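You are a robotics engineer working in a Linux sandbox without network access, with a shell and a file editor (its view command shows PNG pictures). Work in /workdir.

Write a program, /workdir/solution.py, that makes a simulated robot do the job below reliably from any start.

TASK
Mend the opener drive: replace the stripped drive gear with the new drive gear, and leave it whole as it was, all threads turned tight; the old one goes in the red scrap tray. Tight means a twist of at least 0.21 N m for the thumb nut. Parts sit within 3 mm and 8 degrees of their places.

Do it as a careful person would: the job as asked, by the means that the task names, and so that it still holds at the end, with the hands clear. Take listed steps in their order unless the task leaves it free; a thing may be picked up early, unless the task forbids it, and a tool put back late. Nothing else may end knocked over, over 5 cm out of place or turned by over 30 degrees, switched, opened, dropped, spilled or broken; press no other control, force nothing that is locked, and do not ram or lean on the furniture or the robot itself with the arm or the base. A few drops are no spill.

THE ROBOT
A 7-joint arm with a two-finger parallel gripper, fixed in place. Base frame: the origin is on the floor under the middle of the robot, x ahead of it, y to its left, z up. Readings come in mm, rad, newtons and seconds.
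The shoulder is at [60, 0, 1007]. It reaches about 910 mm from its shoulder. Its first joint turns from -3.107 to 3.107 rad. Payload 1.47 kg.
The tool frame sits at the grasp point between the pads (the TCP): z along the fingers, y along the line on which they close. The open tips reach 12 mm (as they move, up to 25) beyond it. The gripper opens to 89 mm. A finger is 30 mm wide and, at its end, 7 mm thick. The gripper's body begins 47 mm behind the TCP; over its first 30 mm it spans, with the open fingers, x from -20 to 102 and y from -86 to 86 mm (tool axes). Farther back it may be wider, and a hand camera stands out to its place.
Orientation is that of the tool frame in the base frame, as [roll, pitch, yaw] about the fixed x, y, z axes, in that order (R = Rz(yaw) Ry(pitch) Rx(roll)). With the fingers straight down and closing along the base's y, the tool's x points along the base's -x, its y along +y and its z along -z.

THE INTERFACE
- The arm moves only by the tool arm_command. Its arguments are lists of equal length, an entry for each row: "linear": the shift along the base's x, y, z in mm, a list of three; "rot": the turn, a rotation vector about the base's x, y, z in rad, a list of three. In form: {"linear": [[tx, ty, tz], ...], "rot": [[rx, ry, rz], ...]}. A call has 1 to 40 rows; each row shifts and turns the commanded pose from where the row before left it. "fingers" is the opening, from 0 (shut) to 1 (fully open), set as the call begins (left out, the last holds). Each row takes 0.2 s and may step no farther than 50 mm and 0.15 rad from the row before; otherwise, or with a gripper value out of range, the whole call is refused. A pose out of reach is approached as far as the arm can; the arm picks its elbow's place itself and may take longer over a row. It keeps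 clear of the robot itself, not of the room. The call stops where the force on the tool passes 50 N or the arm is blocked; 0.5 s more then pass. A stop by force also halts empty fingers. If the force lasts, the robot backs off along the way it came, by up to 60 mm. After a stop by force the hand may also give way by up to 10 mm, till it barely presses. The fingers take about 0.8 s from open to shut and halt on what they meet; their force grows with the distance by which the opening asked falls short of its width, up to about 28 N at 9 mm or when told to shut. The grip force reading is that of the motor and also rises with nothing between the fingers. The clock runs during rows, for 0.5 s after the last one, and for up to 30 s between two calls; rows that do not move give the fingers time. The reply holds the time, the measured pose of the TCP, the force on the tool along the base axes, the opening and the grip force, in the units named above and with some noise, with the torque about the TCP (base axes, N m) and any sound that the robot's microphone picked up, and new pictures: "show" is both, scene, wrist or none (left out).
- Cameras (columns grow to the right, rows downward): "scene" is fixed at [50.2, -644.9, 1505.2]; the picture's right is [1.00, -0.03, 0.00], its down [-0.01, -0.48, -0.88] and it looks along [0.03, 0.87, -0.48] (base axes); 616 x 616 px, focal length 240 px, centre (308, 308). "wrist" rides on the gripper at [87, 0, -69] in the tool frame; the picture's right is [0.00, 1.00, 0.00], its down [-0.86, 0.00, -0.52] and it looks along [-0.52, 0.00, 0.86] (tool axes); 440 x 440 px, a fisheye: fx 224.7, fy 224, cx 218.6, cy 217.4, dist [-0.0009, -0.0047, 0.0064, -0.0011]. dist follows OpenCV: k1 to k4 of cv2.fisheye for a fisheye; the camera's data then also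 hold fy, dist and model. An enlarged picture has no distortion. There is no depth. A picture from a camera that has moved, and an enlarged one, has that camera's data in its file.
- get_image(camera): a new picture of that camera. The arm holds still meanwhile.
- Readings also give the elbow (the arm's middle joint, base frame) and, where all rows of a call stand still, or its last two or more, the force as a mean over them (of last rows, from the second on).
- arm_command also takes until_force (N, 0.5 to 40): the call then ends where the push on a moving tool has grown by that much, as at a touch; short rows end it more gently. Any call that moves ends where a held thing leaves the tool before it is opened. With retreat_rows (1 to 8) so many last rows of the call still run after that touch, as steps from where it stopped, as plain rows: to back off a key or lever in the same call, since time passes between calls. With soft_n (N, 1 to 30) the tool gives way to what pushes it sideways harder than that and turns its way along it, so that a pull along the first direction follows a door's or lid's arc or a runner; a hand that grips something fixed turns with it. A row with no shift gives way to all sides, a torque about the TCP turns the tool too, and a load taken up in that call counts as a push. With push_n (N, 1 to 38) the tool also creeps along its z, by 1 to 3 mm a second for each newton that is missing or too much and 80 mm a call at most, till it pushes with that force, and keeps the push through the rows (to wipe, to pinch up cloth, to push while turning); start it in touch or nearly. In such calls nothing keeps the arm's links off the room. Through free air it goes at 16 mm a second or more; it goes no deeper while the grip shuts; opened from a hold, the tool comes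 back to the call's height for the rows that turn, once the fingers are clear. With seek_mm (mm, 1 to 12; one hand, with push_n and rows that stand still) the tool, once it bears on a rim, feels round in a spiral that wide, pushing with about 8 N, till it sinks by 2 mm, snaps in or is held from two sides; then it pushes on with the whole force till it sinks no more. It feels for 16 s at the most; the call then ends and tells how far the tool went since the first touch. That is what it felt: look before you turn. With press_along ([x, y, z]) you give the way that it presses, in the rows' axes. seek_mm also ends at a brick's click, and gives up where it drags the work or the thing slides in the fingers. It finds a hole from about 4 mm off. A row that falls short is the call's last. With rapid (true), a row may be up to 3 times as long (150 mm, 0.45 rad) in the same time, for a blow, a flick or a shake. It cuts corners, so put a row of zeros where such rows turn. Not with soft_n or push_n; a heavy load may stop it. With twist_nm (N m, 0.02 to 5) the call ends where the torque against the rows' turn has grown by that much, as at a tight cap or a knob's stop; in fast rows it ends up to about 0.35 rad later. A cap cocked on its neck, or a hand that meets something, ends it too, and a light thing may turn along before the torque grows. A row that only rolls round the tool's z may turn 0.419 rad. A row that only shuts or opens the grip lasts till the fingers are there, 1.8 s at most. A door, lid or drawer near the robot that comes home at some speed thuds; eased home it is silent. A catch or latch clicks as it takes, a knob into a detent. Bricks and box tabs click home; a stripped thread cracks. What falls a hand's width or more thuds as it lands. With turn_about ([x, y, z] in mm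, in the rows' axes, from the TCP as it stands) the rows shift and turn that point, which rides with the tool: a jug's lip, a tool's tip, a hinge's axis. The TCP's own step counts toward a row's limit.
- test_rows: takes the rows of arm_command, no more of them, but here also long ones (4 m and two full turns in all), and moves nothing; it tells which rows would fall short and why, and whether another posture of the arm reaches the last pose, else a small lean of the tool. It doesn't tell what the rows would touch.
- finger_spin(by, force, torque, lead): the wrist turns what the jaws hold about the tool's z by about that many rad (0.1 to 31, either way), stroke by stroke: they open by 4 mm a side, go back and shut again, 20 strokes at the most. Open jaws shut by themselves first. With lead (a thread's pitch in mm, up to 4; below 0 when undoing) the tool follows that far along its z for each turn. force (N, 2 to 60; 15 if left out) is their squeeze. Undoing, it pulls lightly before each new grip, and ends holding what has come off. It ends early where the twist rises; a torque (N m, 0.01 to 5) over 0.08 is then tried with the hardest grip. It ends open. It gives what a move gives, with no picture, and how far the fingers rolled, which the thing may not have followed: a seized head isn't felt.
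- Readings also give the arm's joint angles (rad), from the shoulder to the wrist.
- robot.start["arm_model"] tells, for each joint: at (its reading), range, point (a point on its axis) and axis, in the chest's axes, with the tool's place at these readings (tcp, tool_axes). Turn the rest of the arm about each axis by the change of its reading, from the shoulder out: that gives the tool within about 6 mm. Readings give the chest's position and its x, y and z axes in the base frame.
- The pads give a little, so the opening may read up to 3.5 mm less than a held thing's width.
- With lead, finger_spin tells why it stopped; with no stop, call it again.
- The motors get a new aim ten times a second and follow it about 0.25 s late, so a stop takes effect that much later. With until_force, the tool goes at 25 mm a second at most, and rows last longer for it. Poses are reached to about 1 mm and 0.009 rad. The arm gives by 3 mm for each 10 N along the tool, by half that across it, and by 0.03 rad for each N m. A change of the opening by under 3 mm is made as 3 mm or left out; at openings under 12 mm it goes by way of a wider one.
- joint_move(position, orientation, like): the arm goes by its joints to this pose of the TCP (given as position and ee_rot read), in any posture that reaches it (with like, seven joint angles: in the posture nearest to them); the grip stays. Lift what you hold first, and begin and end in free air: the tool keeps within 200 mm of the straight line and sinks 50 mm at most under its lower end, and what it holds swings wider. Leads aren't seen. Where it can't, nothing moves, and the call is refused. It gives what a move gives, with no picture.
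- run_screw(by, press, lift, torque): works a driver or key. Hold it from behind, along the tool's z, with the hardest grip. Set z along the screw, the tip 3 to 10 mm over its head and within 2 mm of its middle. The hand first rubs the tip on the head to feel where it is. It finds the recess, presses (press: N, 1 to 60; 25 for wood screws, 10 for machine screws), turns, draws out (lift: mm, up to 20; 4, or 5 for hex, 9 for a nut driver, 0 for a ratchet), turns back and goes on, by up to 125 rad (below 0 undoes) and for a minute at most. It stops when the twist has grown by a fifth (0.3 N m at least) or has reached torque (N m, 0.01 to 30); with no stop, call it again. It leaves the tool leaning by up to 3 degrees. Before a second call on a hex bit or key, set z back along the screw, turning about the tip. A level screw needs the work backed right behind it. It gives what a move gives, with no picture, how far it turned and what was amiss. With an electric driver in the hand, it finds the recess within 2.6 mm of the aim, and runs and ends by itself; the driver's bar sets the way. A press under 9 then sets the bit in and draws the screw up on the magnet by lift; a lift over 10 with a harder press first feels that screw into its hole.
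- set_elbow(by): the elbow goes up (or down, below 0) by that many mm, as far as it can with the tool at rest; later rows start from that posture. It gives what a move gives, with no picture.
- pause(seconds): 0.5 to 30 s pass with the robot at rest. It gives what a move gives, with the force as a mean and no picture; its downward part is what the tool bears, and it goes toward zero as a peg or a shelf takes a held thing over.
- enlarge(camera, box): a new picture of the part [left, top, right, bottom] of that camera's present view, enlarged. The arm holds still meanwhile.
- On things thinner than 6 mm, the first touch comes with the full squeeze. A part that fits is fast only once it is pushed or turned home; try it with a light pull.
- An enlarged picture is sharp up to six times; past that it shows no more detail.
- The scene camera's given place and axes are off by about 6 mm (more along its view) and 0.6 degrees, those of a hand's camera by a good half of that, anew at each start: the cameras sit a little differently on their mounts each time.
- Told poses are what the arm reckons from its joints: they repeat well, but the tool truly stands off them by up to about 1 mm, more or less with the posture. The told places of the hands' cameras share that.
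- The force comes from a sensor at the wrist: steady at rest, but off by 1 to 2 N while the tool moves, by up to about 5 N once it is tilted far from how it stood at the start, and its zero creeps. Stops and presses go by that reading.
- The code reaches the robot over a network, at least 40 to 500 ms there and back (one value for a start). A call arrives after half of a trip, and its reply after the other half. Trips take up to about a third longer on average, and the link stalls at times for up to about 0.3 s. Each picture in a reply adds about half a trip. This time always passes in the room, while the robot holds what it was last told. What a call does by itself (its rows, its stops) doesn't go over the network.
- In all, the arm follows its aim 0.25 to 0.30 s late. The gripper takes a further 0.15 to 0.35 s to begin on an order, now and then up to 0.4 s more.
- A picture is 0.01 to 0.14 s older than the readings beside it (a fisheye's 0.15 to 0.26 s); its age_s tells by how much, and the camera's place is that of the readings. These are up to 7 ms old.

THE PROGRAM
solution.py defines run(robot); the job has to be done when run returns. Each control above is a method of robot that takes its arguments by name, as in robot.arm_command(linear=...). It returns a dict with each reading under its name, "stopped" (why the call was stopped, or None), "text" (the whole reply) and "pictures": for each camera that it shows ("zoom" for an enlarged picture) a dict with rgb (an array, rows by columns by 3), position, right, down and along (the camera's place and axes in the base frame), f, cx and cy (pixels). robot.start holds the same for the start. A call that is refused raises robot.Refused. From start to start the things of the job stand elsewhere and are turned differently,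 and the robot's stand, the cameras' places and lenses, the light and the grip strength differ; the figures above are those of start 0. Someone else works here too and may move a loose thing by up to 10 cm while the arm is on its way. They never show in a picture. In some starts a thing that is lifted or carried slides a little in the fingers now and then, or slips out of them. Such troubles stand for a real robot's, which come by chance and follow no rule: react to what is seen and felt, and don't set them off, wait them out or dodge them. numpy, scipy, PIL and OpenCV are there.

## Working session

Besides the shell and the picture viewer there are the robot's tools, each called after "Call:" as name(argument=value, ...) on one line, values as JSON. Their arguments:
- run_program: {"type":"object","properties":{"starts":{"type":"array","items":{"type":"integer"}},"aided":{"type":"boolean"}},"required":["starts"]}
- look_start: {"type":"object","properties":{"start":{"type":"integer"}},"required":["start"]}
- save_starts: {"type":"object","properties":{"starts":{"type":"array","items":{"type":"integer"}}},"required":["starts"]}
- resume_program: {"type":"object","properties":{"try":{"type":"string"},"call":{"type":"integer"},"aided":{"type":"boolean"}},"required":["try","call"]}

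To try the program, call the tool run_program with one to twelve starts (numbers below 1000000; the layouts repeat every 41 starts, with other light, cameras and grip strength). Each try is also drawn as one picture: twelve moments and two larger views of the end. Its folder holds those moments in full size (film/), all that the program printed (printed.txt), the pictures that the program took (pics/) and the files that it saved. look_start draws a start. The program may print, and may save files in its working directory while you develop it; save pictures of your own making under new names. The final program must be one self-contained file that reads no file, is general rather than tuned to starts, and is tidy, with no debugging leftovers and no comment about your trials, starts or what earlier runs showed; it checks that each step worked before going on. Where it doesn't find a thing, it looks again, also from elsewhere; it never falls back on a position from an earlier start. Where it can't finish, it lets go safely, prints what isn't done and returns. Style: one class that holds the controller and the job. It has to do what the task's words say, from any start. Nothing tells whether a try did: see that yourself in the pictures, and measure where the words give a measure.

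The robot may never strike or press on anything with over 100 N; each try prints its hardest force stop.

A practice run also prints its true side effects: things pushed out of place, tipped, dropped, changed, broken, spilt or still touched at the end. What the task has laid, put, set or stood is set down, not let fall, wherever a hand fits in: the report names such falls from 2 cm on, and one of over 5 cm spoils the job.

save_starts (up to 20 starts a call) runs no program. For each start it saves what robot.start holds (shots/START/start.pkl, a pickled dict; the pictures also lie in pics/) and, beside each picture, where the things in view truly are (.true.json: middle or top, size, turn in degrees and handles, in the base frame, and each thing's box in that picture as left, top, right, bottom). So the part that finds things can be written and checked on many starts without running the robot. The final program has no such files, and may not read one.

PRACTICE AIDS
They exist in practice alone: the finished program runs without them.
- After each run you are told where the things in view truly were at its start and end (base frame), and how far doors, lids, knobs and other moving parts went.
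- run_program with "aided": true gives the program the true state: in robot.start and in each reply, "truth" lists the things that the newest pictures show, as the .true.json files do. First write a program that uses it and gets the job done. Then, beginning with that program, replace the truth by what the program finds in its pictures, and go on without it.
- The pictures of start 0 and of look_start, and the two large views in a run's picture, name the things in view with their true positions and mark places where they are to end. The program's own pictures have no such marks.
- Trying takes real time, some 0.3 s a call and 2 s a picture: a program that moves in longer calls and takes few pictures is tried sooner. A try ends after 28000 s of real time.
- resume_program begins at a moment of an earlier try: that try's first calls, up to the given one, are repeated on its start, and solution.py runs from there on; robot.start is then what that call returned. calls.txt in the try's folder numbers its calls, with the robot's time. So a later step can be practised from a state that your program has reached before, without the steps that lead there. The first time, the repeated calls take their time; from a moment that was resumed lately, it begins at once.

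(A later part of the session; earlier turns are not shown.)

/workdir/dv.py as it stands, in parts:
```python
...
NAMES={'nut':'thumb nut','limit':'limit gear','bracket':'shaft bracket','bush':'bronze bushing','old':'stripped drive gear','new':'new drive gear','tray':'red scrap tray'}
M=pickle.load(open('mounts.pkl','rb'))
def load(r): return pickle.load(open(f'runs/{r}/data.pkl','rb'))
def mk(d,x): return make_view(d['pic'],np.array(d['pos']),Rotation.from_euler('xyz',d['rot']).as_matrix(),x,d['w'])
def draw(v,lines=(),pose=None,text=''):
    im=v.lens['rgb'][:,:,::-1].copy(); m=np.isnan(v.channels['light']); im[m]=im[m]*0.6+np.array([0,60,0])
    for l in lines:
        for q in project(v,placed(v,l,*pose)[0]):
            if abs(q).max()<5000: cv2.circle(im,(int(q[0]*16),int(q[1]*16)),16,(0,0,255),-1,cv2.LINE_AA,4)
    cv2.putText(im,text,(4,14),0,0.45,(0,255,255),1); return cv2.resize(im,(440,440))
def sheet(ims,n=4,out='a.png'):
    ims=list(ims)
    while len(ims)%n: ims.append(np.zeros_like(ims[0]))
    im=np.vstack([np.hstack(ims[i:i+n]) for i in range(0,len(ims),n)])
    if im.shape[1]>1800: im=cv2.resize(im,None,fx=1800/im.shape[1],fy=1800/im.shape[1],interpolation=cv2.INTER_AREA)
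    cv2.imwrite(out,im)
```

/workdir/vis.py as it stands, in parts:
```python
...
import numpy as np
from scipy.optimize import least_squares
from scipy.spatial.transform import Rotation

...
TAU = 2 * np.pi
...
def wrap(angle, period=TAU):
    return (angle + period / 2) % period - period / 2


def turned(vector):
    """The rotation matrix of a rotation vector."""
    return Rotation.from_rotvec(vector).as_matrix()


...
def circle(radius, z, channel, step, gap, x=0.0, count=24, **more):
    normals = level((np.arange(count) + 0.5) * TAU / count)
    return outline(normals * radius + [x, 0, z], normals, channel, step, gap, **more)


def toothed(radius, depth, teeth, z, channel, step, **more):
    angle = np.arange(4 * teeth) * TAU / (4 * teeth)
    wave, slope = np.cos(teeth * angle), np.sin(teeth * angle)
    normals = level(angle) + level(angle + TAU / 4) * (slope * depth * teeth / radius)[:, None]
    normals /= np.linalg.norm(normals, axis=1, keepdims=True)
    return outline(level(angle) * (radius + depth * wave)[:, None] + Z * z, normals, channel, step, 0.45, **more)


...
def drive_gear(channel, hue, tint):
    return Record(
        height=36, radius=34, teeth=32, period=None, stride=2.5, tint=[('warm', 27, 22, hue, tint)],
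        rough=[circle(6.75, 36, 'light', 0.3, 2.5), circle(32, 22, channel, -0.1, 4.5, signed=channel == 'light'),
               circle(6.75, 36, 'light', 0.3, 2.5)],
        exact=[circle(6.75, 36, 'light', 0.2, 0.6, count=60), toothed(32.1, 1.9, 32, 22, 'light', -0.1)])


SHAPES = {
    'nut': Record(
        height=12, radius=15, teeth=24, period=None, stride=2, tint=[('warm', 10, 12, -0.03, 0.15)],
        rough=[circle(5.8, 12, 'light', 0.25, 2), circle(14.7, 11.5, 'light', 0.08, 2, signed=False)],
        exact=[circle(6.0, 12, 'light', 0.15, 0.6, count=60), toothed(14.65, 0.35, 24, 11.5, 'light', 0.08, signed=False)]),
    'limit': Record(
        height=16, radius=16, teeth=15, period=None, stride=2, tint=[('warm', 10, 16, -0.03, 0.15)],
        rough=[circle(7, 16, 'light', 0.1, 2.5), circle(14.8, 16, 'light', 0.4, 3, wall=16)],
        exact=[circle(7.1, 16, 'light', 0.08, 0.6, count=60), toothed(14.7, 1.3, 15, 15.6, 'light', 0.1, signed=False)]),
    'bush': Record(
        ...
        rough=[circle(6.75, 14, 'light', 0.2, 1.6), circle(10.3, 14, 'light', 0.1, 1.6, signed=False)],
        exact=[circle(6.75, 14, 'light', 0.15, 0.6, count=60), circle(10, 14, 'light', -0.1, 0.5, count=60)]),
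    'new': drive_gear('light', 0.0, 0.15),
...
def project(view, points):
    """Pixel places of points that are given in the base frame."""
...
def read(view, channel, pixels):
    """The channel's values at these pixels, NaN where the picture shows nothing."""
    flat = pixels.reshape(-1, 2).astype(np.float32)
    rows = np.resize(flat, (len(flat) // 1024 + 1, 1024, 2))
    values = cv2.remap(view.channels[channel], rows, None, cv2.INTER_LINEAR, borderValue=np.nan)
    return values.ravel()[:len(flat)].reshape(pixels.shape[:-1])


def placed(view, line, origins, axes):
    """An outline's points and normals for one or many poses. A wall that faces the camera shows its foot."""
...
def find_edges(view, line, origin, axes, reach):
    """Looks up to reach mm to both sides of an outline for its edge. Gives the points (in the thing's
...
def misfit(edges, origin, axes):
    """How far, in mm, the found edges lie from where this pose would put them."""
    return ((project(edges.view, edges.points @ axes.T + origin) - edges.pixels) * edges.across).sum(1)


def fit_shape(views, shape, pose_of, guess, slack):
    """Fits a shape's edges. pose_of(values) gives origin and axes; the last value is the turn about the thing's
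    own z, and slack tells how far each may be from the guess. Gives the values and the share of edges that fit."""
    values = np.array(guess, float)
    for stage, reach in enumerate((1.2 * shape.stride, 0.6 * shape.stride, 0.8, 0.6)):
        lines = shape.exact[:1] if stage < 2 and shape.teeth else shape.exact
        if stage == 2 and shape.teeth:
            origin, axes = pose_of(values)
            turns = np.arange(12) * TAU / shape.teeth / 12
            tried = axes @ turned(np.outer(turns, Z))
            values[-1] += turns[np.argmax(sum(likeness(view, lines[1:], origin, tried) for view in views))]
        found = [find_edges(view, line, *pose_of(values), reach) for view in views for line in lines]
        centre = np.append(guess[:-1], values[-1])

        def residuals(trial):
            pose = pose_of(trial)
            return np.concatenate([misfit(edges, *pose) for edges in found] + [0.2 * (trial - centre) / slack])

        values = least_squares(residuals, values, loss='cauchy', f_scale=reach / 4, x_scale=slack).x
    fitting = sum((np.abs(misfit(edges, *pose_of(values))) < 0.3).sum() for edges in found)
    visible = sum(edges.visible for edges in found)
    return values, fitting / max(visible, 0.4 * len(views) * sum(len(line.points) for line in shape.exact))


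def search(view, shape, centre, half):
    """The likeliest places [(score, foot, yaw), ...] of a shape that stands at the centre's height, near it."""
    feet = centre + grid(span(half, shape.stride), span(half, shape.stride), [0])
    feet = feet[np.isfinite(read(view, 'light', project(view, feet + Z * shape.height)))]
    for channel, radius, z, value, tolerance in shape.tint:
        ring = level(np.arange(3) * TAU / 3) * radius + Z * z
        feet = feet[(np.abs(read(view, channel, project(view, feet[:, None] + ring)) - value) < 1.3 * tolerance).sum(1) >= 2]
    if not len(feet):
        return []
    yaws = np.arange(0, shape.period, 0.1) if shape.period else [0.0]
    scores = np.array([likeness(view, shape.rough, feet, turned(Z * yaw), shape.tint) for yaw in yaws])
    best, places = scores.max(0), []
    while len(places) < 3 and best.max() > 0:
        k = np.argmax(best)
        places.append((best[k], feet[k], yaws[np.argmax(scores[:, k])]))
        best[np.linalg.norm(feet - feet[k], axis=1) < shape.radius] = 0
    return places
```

```bash
cd /workdir; cat > t5.py <<'EOF'
from dv import *
ims=[]
def standing(p): return np.array([p[0],p[1],p[2]]),turned([p[3],p[4],0])@turned(Z*p[5])
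for r in M:
    D=load(r); x=M[r]; zb=x[8]-95.5
    b=D[0]['truth']['shaft bracket']; yaw=np.radians(b['yaw']); l=np.array(b['centre'])@turned(Z*yaw); l[:2]=np.round(l[:2]/10)*10; off=x[6:9]-turned(Z*yaw)@l
    for d in D:
        m=re.fullmatch('pick_(.*)_lo|parked_([a-z]*)',d['tag'])
        if not m: continue
        n=m.group(1) or m.group(2); sh=SHAPES[n]
        v=mk(d,x); t=d['truth'][NAMES[n]]; c=np.array(t['centre']); foot=t['foot_top_z'][0]
        P=search(v,sh,np.array([c[0]+0.7,c[1]+0.6,zb+foot-740]),20)
        if not P: print(r,d['tag'],'none'); continue
        s,f,y=P[0]; t0=time.time()
        p,q=fit_shape([v],sh,standing,[*f,0,0,y],np.array([5,5,0.05,1e-4,1e-4,0.3]))
        p2,q2=fit_shape([v],sh,standing,[*f,0,0,y],np.array([5,5,5,.3,.3,0.3]))
        R=v.tool
        print(r[-1],d['tag'].ljust(16),round(s,2),'fix',((p[:3]-c-off)*[1,1,0]@R)[:2],round(q,2),'| free',((p2[:3]-c-off)*[1,1,0]@R)[:2],np.round(p2[2]-f[2],2),np.degrees(np.r_[p2[3:5],0]@R)[:2],round(q2,2),'yaw',np.round(np.degrees(wrap(p[5]-np.radians(t['yaw']),TAU/(sh.teeth or 2))),1),round(time.time()-t0,2))
        if r[-1]=='3': ims.append(draw(v,sh.exact,standing(p),d['tag']))
sheet(ims)
EOF
time python t5.py | sort -k2,2 -s
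```

```text
0 parked_bracket   0.92 fix [-0.04  0.11] 0.68 | free [-0.1   0.07] -0.13 [ 0.28 -0.15] 0.73 yaw 0.1 0.06
3 parked_bracket   0.91 fix [0.02 0.34] 0.7 | free [0.03 0.37] 0.73 [-0.18  0.  ] 0.7 yaw -0.2 0.06
4 parked_bracket   0.91 fix [5.46 0.08] 0.33 | free [5.59 0.93] 9.27 [-2.35  3.63] 0.42 yaw 1.2 0.12
5 parked_bracket   0.91 fix [-0.2   0.33] 0.79 | free [-0.17  0.28] 0.09 [0.45 0.08] 0.79 yaw 0.3 0.06
6 parked_bracket   0.92 fix [ 0.23 -0.62] 0.81 | free [ 0.24 -0.68] 0.81 [ 0.52 -0.06] 0.78 yaw 0.1 0.07
0 parked_bush      0.96 fix [ 0.47 -0.25] 0.88 | free [-0.29 -0.19] -1.08 [-0.21  0.04] 0.94 yaw 29.0 0.06
3 parked_bush      0.96 fix [-1.06 -0.07] 0.96 | free [-1.3  -0.09] -0.41 [0.05 0.17] 0.98 yaw 24.2 0.04
4 parked_bush      0.76 fix [-0.25 -0.35] 0.88 | free [-0.94 -0.39] -1.02 [0.14 0.06] 0.95 yaw 32.5 0.05
5 parked_bush      0.82 fix [-0.9   0.22] 0.92 | free [-1.39  0.22] -0.97 [0.05 0.43] 0.93 yaw 41.8 0.05
6 parked_bush      0.8 fix [-0.2   0.42] 0.93 | free [-0.45  0.36] -0.42 [0.24 0.15] 0.96 yaw 22.1 0.05
0 parked_limit     0.96 fix [-0.08  0.7 ] 0.32 | free [-0.55  1.55] -2.41 [-2.96  3.78] 0.55 yaw 0.1 0.06
3 parked_limit     0.95 fix [-0.26 -0.7 ] 0.39 | free [-0.33 -1.68] -1.04 [3.82 2.95] 0.56 yaw 3.0 0.05
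4 parked_limit     0.95 fix [ 0.89 -0.09] 0.33 | free [1.73 0.94] 0.16 [-2.94  4.58] 0.45 yaw -0.1 0.06
5 parked_limit     0.94 fix [-0.65 -0.17] 0.41 | free [ 5.18 -1.2 ] 4.95 [4.07 9.13] 0.54 yaw 0.5 0.07
6 parked_limit     0.97 fix [0.54 0.06] 0.38 | free [ 1.84 -0.77] -0.19 [2.96 4.44] 0.51 yaw -0.4 0.11
0 parked_nut       1.0 fix [ 0.23 -0.12] 0.48 | free [-0.22 -0.44] -2.54 [1.42 5.99] 0.58 yaw -4.6 0.06
3 parked_nut       1.0 fix [-0.37 -0.24] 0.48 | free [-1.07 -0.63] -2.1 [2.06 4.94] 0.56 yaw -0.3 0.04
4 parked_nut       1.0 fix [-0.22 -0.16] 0.51 | free [-2.16 -0.85] -4.11 [2.76 3.68] 0.63 yaw -4.7 0.06
5 parked_nut       1.0 fix [0.11 0.51] 0.53 | free [-1.58  0.08] -3.58 [2.32 4.31] 0.62 yaw 0.0 0.05
6 parked_nut       1.0 fix [-1.04 -0.03] 0.53 | free [-1.   -0.36] -1.77 [1.32 5.07] 0.6 yaw 3.4 0.05
0 parked_old       0.71 fix [0.52 0.34] 0.57 | free [0.41 0.3 ] 0.82 [ 0.13 -0.13] 0.57 yaw 5.0 0.05
3 parked_old       0.56 fix [-0.5   0.75] 0.52 | free [0.87 0.8 ] 1.57 [-0.06  0.21] 0.68 yaw 4.9 0.04
4 parked_old       0.86 fix [ 0.74 -0.27] 0.76 | free [ 0.95 -0.27] 1.11 [-0.    0.32] 0.72 yaw 5.1 0.05
5 parked_old       0.47 fix [ 0.24 -0.12] 0.76 | free [ 0.47 -0.18] 1.23 [0.12 0.37] 0.7 yaw 5.4 0.05
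6 parked_old       0.59 fix [1.03 0.41] 0.67 | free [1.06 0.27] 1.59 [0.3  0.02] 0.62 yaw 5.1 0.05
0 pick_bracket_lo  0.91 fix [-0.17  0.13] 0.71 | free [-0.1   0.12] -0.07 [ 0.06 -0.21] 0.74 yaw 0.1 0.06
3 pick_bracket_lo  0.9 fix [0.17 0.46] 0.71 | free [0.16 0.43] 0.74 [0.22 0.04] 0.71 yaw -0.3 0.06
4 pick_bracket_lo  0.89 fix [9.71 0.92] 0.38 | free [5.76 0.85] 9.73 [-1.35  3.9 ] 0.35 yaw -1.1 0.1
5 pick_bracket_lo  0.91 fix [0.1  0.29] 0.82 | free [0.06 0.27] -0.05 [ 0.15 -0.06] 0.83 yaw 0.3 0.06
6 pick_bracket_lo  0.93 fix [ 0.35 -0.56] 0.74 | free [ 0.33 -0.58] 0.69 [ 0.2  -0.15] 0.79 yaw 0.1 0.07
0 pick_bush_lo     0.98 fix [ 0.69 -0.4 ] 0.93 | free [-0.41 -0.37] -1.39 [-0.06 -0.03] 0.97 yaw 61.5 0.08
3 pick_bush_lo     0.95 fix [-0.92 -0.08] 0.97 | free [-1.13 -0.13] -0.3 [0.16 0.14] 0.95 yaw 47.7 0.06
4 pick_bush_lo     0.86 fix [-0.29 -0.12] 0.88 | free [-1.24 -0.14] -1.17 [ 0.08 -0.14] 0.89 yaw 11.6 0.06
5 pick_bush_lo     0.89 fix [-0.87  0.01] 0.96 | free [-1.45  0.04] -0.87 [-0.04  0.24] 0.96 yaw 42.1 0.06
6 pick_bush_lo     0.84 fix [-0.7  0.5] 0.98 | free [-0.89  0.45] -0.22 [ 0.18 -0.07] 0.98 yaw 34.2 0.05
0 pick_limit_lo    0.96 fix [-0.2   0.74] 0.33 | free [1.5  1.25] 0.21 [-2.32  5.27] 0.48 yaw -2.1 0.05
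3 pick_limit_lo    0.96 fix [-0.02 -0.81] 0.45 | free [-0.52 -0.95] -1.82 [1.22 3.46] 0.52 yaw 3.4 0.05
4 pick_limit_lo    0.96 fix [-0.21 -0.02] 0.47 | free [-0.82 -0.9 ] -1.13 [4.05 1.64] 0.62 yaw 2.4 0.06
5 pick_limit_lo    0.95 fix [-0.17  0.79] 0.42 | free [0.25 1.55] -0.49 [-3.15  3.77] 0.52 yaw -1.5 0.05
5 pick_limit_lo    0.95 fix [0.24 0.47] 0.42 | free [0.07 1.36] -1.3 [-3.52  3.05] 0.67 yaw -0.7 0.05
6 pick_limit_lo    0.97 fix [0.53 0.17] 0.37 | free [0.61 0.38] -1.64 [-1.14  3.85] 0.57 yaw 0.7 0.06
0 pick_new_lo      1.0 fix [ 0.69 -0.57] 0.58 | free [ 0.46 -0.66] 0.57 [0.1  0.02] 0.57 yaw 4.8 0.06
3 pick_new_lo      1.0 fix [-0.93 -0.4 ] 0.54 | free [ 0.37 -0.44] 1.34 [0.12 0.18] 0.62 yaw 4.7 0.05
4 pick_new_lo      1.0 fix [ 1.09 -0.  ] 0.69 | free [ 0.84 -0.05] 0.65 [0.14 0.25] 0.7 yaw 4.8 0.06
5 pick_new_lo      1.0 fix [0.14 0.24] 0.78 | free [0.37 0.15] 1.13 [0.13 0.33] 0.74 yaw 5.0 0.05
6 pick_new_lo      1.0 fix [-1.28  0.7 ] 0.3 | free [-0.13 -0.68] 3.32 [ 2.14 -1.92] 0.69 yaw 5.1 0.14
0 pick_nut_lo      1.0 fix [-2.33 -0.02] 0.74 | free [ 1.46 -0.15] -0.47 [0.4 7.2] 0.48 yaw -0.4 0.05
3 pick_nut_lo      1.0 fix [-2.58 -0.05] 0.76 | free [-1.22 -0.05] -1.25 [-0.03  2.73] 0.53 yaw -0.6 0.05
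4 pick_nut_lo      1.0 fix [-0.24 -0.22] 0.54 | free [-2.22 -0.9 ] -3.64 [2.68 2.86] 0.62 yaw -4.1 0.05
5 pick_nut_lo      1.0 fix [-2.76  0.61] 0.74 | free [-2.29  0.06] -3.55 [2.32 2.43] 0.6 yaw -0.1 0.07
5 pick_nut_lo      1.0 fix [-0.39 -0.25] 0.55 | free [-0.27 -0.39] -1.49 [0.7  5.09] 0.53 yaw -3.8 0.05
6 pick_nut_lo      1.0 fix [-2.72 -0.26] 0.72 | free [-0.17 -0.14] -0.24 [-0.36  4.17] 0.54 yaw 0.2 0.05
real	0m4.510s
user	0m4.277s
sys	0m0.256s
```

View /workdir/a.png

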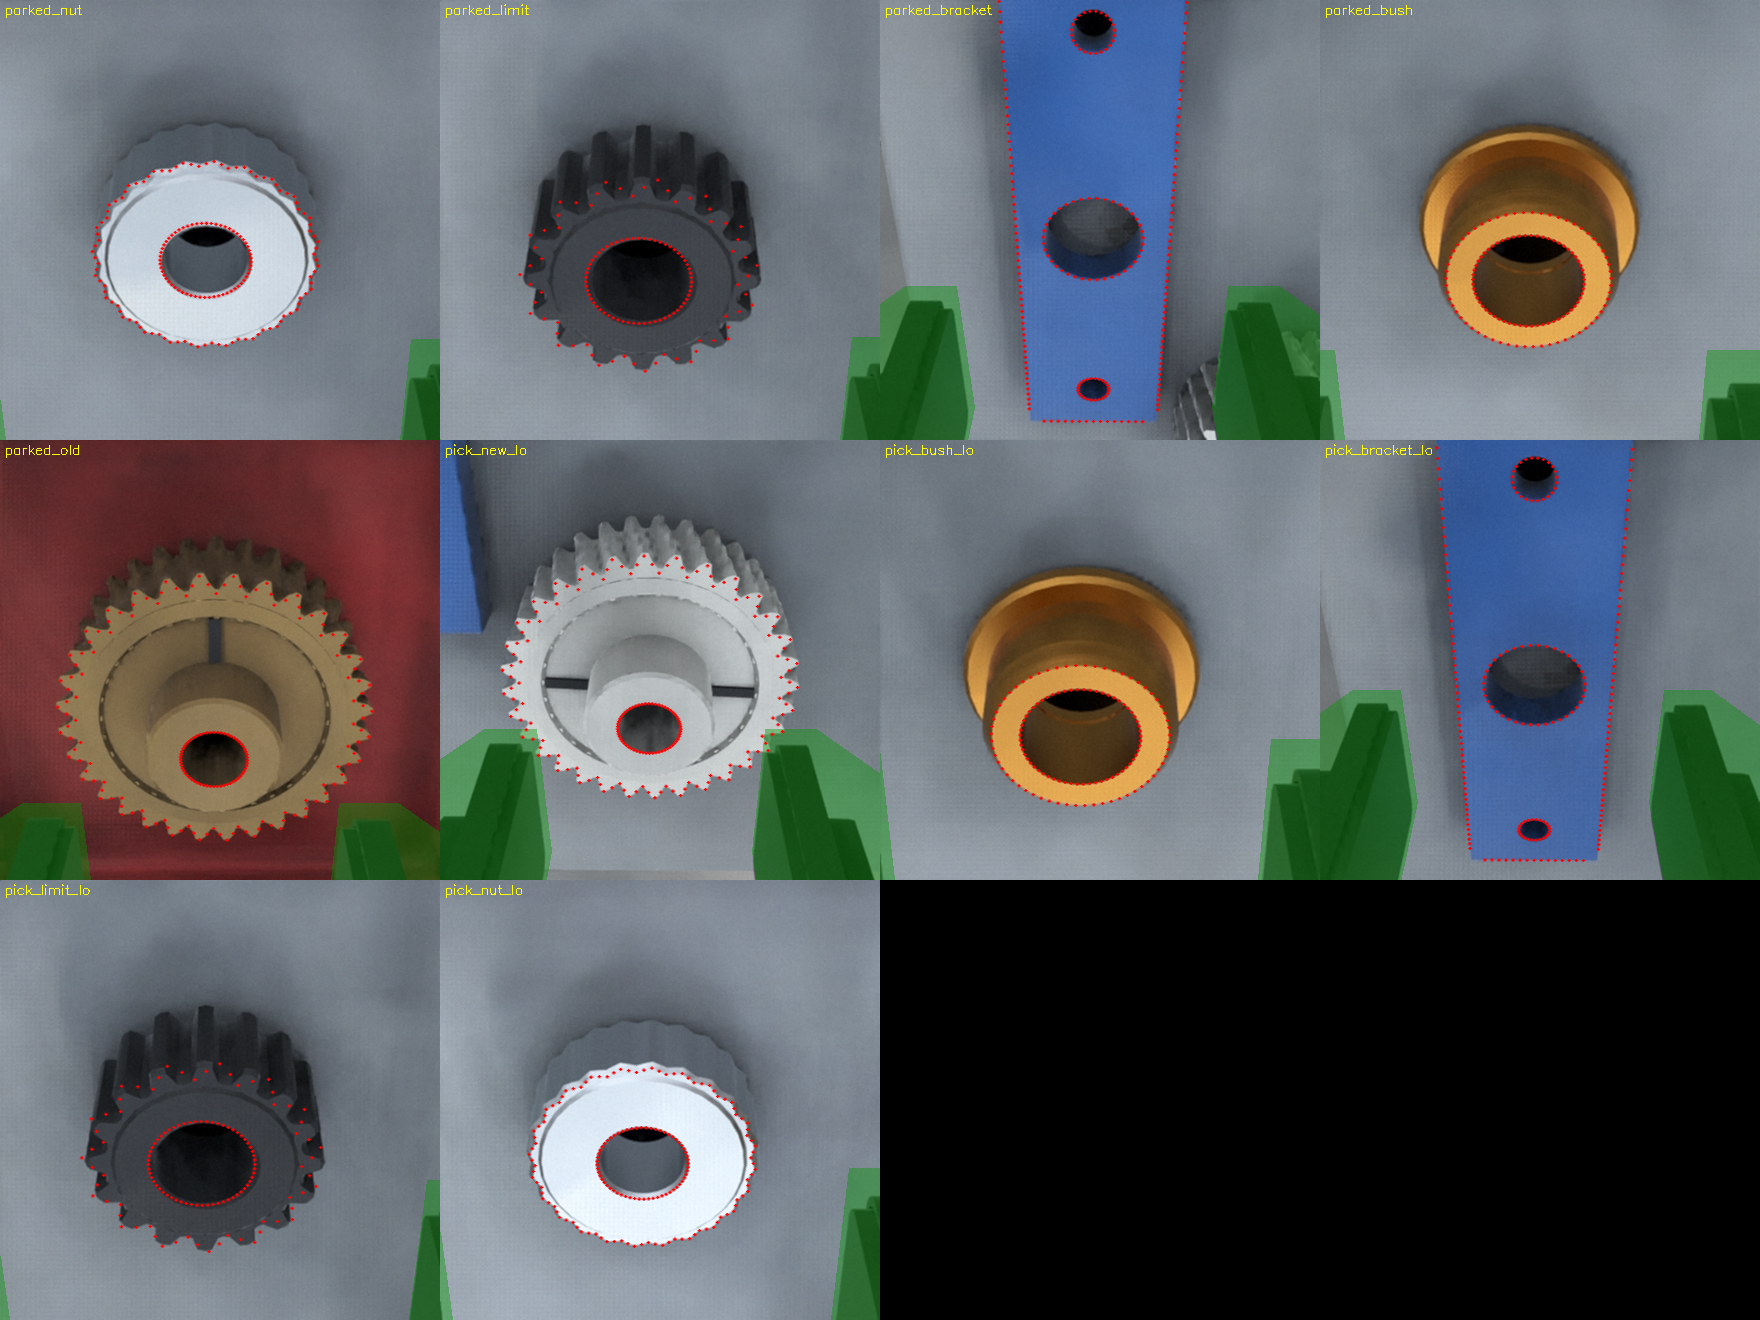

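```bash
cd /workdir; sed -i "s/radius=16, teeth=15/radius=16, teeth=16/; s/toothed(14.7, 1.3, 15, 15.6/toothed(14.7, 1.3, 16, 15.2/; s/toothed(14.65, 0.35, 24, 11.5, 'light', 0.08, signed=False)/toothed(14.65, 0.35, 24, 10.5, 'light', -0.1)/" vis.py
cat > t6.py <<'EOF'
from dv import *
ims=[]
for r,tags in (('018_start3',['parked_nut','grip_nut','parked_limit','hover_limit']),('018_start4',['hover_nut','hover_limit'])):
  for d in load(r):
    if d['tag'] in tags:
        im=d['pic']['rgb'][:,:,::-1].astype(float)[90:360,85:355]
        if 'limit' in d['tag']: im=np.clip(im*2.8,0,255)
        ims.append(cv2.resize(im.astype(np.uint8),(600,600),interpolation=cv2.INTER_CUBIC)); tags.remove(d['tag'])
sheet(ims,3)
EOF
python t6.py
```

```text
(no output)
```

View /workdir/a.png

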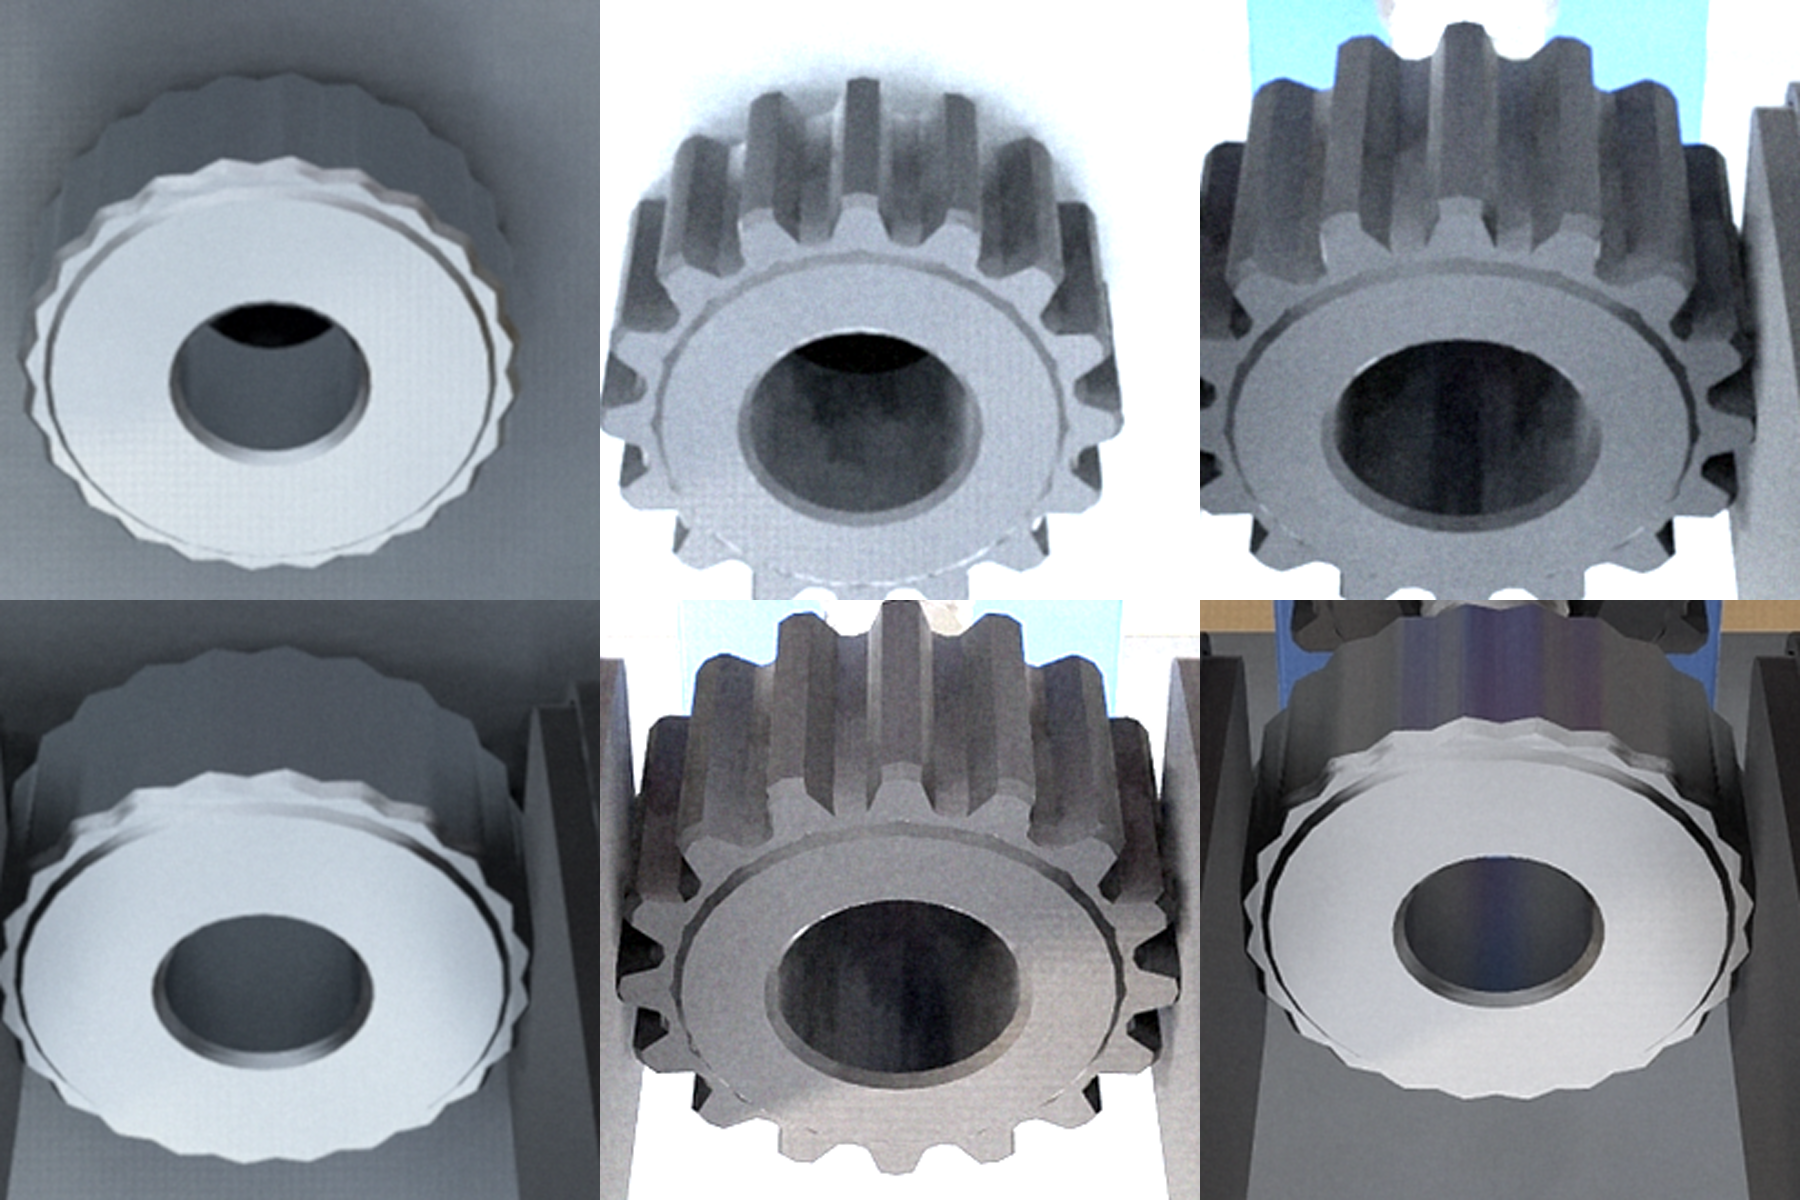

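```bash
cd /workdir; cat > t7.py <<'EOF'
from dv import *
import copy
def standing(p): return np.array([p[0],p[1],p[2]]),turned(Z*p[3])
def build(n,g):
    s=copy.copy(SHAPES[n])
    if n=='nut': s.exact=[circle(g[0],g[1],'light',0.15,0.6,count=60),toothed(g[2],0.3,24,g[3],'light',-0.1,wall=g[4])]
    if n=='limit': s.exact=[circle(g[0],g[1],'light',0.08,0.6,count=60),toothed(g[2],g[5],16,g[3],'light',0.1,signed=False,wall=g[4])]
    if n=='bush': s.exact=[circle(g[0],g[1],'light',0.15,0.6,count=60),circle(g[2],g[3],'light',-0.1,0.5,count=60,wall=g[4])]
    if n in('new',): s.exact=[circle(g[0],g[1],'light',0.2,0.6,count=60),toothed(g[2],g[5],32,g[3],'light',-0.1,wall=g[4])]
    return s
G={'nut':[5.4,11.3,14.4,11.5,1.0,0],'limit':[6.7,15.4,14.6,15.5,0.3,1.3],'bush':[6.75,14,10,14,0.01,0],'new':[6.75,36,32.1,22,0.01,1.9]}
data={n:[] for n in G}
for r in M:
    D=load(r); x=M[r]; zb=x[8]-95.5
    for d in D:
        m=re.fullmatch('pick_(.*)_lo|parked_([a-z]*)|grip_([a-z]*)',d['tag'])
        if not m: continue
        n=m.group(1) or m.group(2) or m.group(3)
        if n not in G: continue
        t=d['truth'][NAMES[n]]
        if t['foot_top_z'][0]!=740 or t['tilt']: continue
        v=mk(d,x); c=np.array(t['centre']); s,f,y=search(v,SHAPES[n],np.array([c[0],c[1],zb]),8)[0]
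        data[n].append((r,d['tag'],v,f))
for n,g in G.items():
    g=np.array(g,float); g0=g.copy()
    for it in range(4):
        sh=build(n,g); fits=[fit_shape([v],sh,standing,[*f,0],np.array([5,5,0.3,0.3])) for r,t,v,f in data[n]]
        print(n,g,'q',np.percentile([q for p,q in fits],[0,50]))
        obs=[]
        for (r,t,v,f),(p,q) in zip(data[n],fits):
            for j,l in enumerate(sh.exact):
                e=find_edges(v,l,*standing(p),0.5); pts=(placed(v,l,*standing(p))[0]-p[:3])@standing(p)[1]
                idx=[np.argmin(np.linalg.norm(pts-a,axis=1)) for a in e.points]; obs.append((len(obs)//2,j,idx,e))
        P0=np.array([p for p,q in fits]); z0=np.array([f[2] for r,t,v,f in data[n]])
        def res(a):
            s=build(n,a[:6]); P=a[6:].reshape(-1,4); out=[]
            for i,j,idx,e in obs:
                pts=placed(e.view,s.exact[j],*standing(P[i]))[0][idx]
                out.append(((project(e.view,pts)-e.pixels)*e.across).sum(1))
            return np.concatenate(out+[(P[:,2]-z0)*0.3,(a[:6]-g0)*0.1,(P[:,3]-P0[:,3])])
        a=least_squares(res,np.r_[g,P0.ravel()],loss='cauchy',f_scale=0.15,max_nfev=8).x; g=a[:6]
    print(n,'final',g,'dz',a[6:].reshape(-1,4)[:,2]-z0)
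EOF
time python t7.py
```

```text
nut [ 5.4 11.3 14.4 11.5  1.   0. ] q [0.34 0.62]
nut [ 5.42 11.34 14.29 11.54  1.51 -0.  ] q [0.31 0.69]
nut [ 5.43 11.34 14.26 11.56  1.61 -0.  ] q [0.33 0.69]
nut [ 5.45 11.31 14.27 11.55  1.61 -0.  ] q [0.31 0.7 ]
nut final [ 5.52 10.39 14.38 10.68  1.64 -0.  ] dz [-0.24 -0.15  7.16  0.11  0.53  7.83 -0.83 -0.27  7.94 -0.38 -0.26  7.99  9.37  7.98  0.57  0.46  8.25]
limit [ 6.7 15.4 14.6 15.5  0.3  1.3] q [0.47 0.73]
limit [ 6.75 15.26 14.59 15.14 -0.36  1.28] q [0.51 0.83]
limit [ 6.7  15.94 14.44 15.84 -0.34  1.25] q [0.46 0.84]
limit [ 6.69 16.04 14.38 15.98 -0.27  1.23] q [0.53 0.82]
limit final [ 6.69 16.09 14.35 16.05 -0.24  1.22] dz [-0.33 -0.44 -0.16  0.19  0.31  0.32 -0.17 -0.18 -0.14  0.01 -0.15  0.02 -0.11  2.96  0.59  0.29  0.63]
bush [ 6.75 14.   10.   14.    0.01  0.  ] q [0.84 0.93]
bush [ 6.74 14.18  9.88 14.16  0.06 -0.  ] q [0.9  0.95]
bush [ 6.74 14.14  9.88 14.12  0.06  0.  ] q [0.89 0.95]
bush [ 6.74 14.14  9.88 14.11  0.06  0.  ] q [0.88 0.96]
bush final [ 6.74 14.12  9.88 14.1   0.06  0.  ] dz [-0.07 -0.52 -0.1   0.29  0.3   0.24 -0.13 -0.28 -0.13 -0.16 -0.15 -0.17  0.29  0.54  0.77]
new [ 6.75 36.   32.1  22.    0.01  1.9 ] q [0.14 0.56]
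new [ 6.63 36.38 32.31 22.13  0.16  1.69] q [0.13 0.84]
new [ 6.62 36.39 32.31 22.12  0.16  1.66] q [0.15 0.86]
new [ 6.64 36.7  32.41 22.37  0.16  1.66] q [0.13 0.83]
new final [ 6.63 36.63 32.43 22.27  0.14  1.66] dz [-0.1  -0.04  0.6   0.45 -0.28 -0.43 -0.04  0.79]
real	0m33.240s
user	0m40.560s
sys	0m0.346s
```

```bash
cd /workdir; python - <<'EOF'
s=open('vis.py').read()
s=s.replace("from scipy.optimize import least_squares\n","")
s=s.replace('''def fit_shape(''','''def adjust(misfits, values, guess, slack, scale):
    """Least squares that pays little heed to misfits over scale and holds the values within slack of the guess."""
    for _ in range(8):
        now = misfits(values)
        slopes = np.stack([(misfits(values + step) - now) * 1e3 for step in np.diag(slack) * 1e-3])
        weighted = slopes * 4 / (1 + (now / scale) ** 2)
        pull = weighted @ now + (values - guess) / slack
        values = values - slack * np.linalg.solve(weighted @ slopes.T + np.eye(len(values)), pull)
    return values


def fit_shape(''')
a=s.index("        centre = np.append(guess[:-1]"); b=s.index("    fitting = sum(")
s=s[:a]+'''        values = adjust(lambda trial: np.concatenate([misfit(edges, *pose_of(trial)) for edges in found]),
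                        values, np.append(guess[:-1], values[-1]), slack, reach / 3)
'''+s[b:]
s=s.replace("exact=[circle(6.75, 36, 'light', 0.2, 0.6, count=60), toothed(32.1, 1.9, 32, 22, 'light', -0.1)]","exact=[circle(6.63, 36.3, 'light', 0.2, 0.6, count=60), toothed(32.3, 1.66, 32, 22.1, 'light', -0.1)]")
s=s.replace("circle(10, 14, 'light', -0.1, 0.5, count=60)","circle(9.9, 14, 'light', -0.1, 0.5, count=60)")
open('vis.py','w').write(s)
s=open('t7.py').read()
s=s.replace("a=least_squares(res,np.r_[g,P0.ravel()],loss='cauchy',f_scale=0.15,max_nfev=8).x; g=a[:6]","a=adjust(res,np.r_[g,P0.ravel()],np.r_[g0,np.c_[P0[:,:2],z0,P0[:,3]].ravel()],np.r_[[1]*6,[5,5,0.2,0.3]*len(P0)],0.15); g=a[:6]")
s=s.replace("return np.concatenate(out+[(P[:,2]-z0)*0.3,(a[:6]-g0)*0.1,(P[:,3]-P0[:,3])])","return np.concatenate(out)").replace("range(4)","range(3)")
s=s.replace("[5.4,11.3,14.4,11.5,1.0,0]","[5.45,11.3,14.3,11.5,1.6,0]").replace("[6.7,15.4,14.6,15.5,0.3,1.3]","[6.7,15.4,14.5,15.3,0.01,1.25]").replace("[6.75,36,32.1,22,0.01,1.9]","[6.63,36.3,32.3,22,0.01,1.66]")
s+='''    print([(r[-1]+t,round(q,2)) for (r,t,v,f),(p,q) in zip(data[n],fits) if q<0.65])
    ims+=[draw(v,sh.exact,standing(p),r[-1]+t) for (r,t,v,f),(p,q) in sorted(zip(data[n],fits),key=lambda a:a[1][1])[:2]]
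sheet(ims)
'''
open('t7.py','w').write("ims=[]\n"+s)
EOF
time python t7.py
```

```text
nut [ 5.45 11.3  14.3  11.5   1.6   0.  ] q [0.67 0.71]
nut [ 5.44 11.08 14.31 11.29  1.56  0.  ] q [0.62 0.72]
nut [ 5.44 11.07 14.31 11.28  1.56  0.  ] q [0.65 0.72]
nut final [ 5.44 11.1  14.31 11.3   1.56  0.  ] dz [-0.01 -0.01 -0.02  0.02  0.04  0.04 -0.04 -0.01 -0.04 -0.02 -0.02 -0.04  0.   -0.03  0.03  0.05  0.03]
[]
limit [ 6.7  15.4  14.5  15.3   0.01  1.25] q [0.74 0.81]
limit [ 6.72 15.57 14.45 15.52 -0.24  1.23] q [0.75 0.82]
limit [ 6.72 15.6  14.41 15.58 -0.19  1.23] q [0.74 0.82]
limit final [ 6.72 15.6  14.39 15.6  -0.16  1.23] dz [-0.02 -0.02 -0.01  0.    0.    0.03 -0.01 -0.01 -0.01 -0.   -0.01  0.01 -0.01 -0.01  0.02  0.01  0.05]
[]
bush [ 6.75 14.   10.   14.    0.01  0.  ] q [0.87 0.93]
bush [ 6.75 14.04  9.9  14.02  0.07  0.  ] q [0.9  0.95]
bush [ 6.76 13.99  9.91 13.96  0.06  0.  ] q [0.88 0.95]
bush final [ 6.75 13.96  9.91 13.92  0.04  0.  ] dz [-0.   -0.   -0.01  0.01  0.01  0.   -0.   -0.   -0.01 -0.   -0.   -0.01  0.01  0.    0.  ]
[]
new [ 6.63 36.3  32.3  22.    0.01  1.66] q [0.11 0.81]
new [ 6.67 36.36 32.49 22.    0.14  1.67] q [0.12 0.83]
new [ 6.67 36.37 32.5  21.98  0.14  1.67] q [0.05 0.84]
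new final [ 6.67 36.38 32.49 22.01  0.15  1.68] dz [-0.03 -0.    0.14 -0.01 -0.08  0.   -0.01 -0.  ]
[('0grip_new', np.float64(0.05)), ('3grip_new', np.float64(0.15)), ('5grip_new', np.float64(0.15))]
real	0m14.764s
user	0m20.029s
sys	0m0.384s
```

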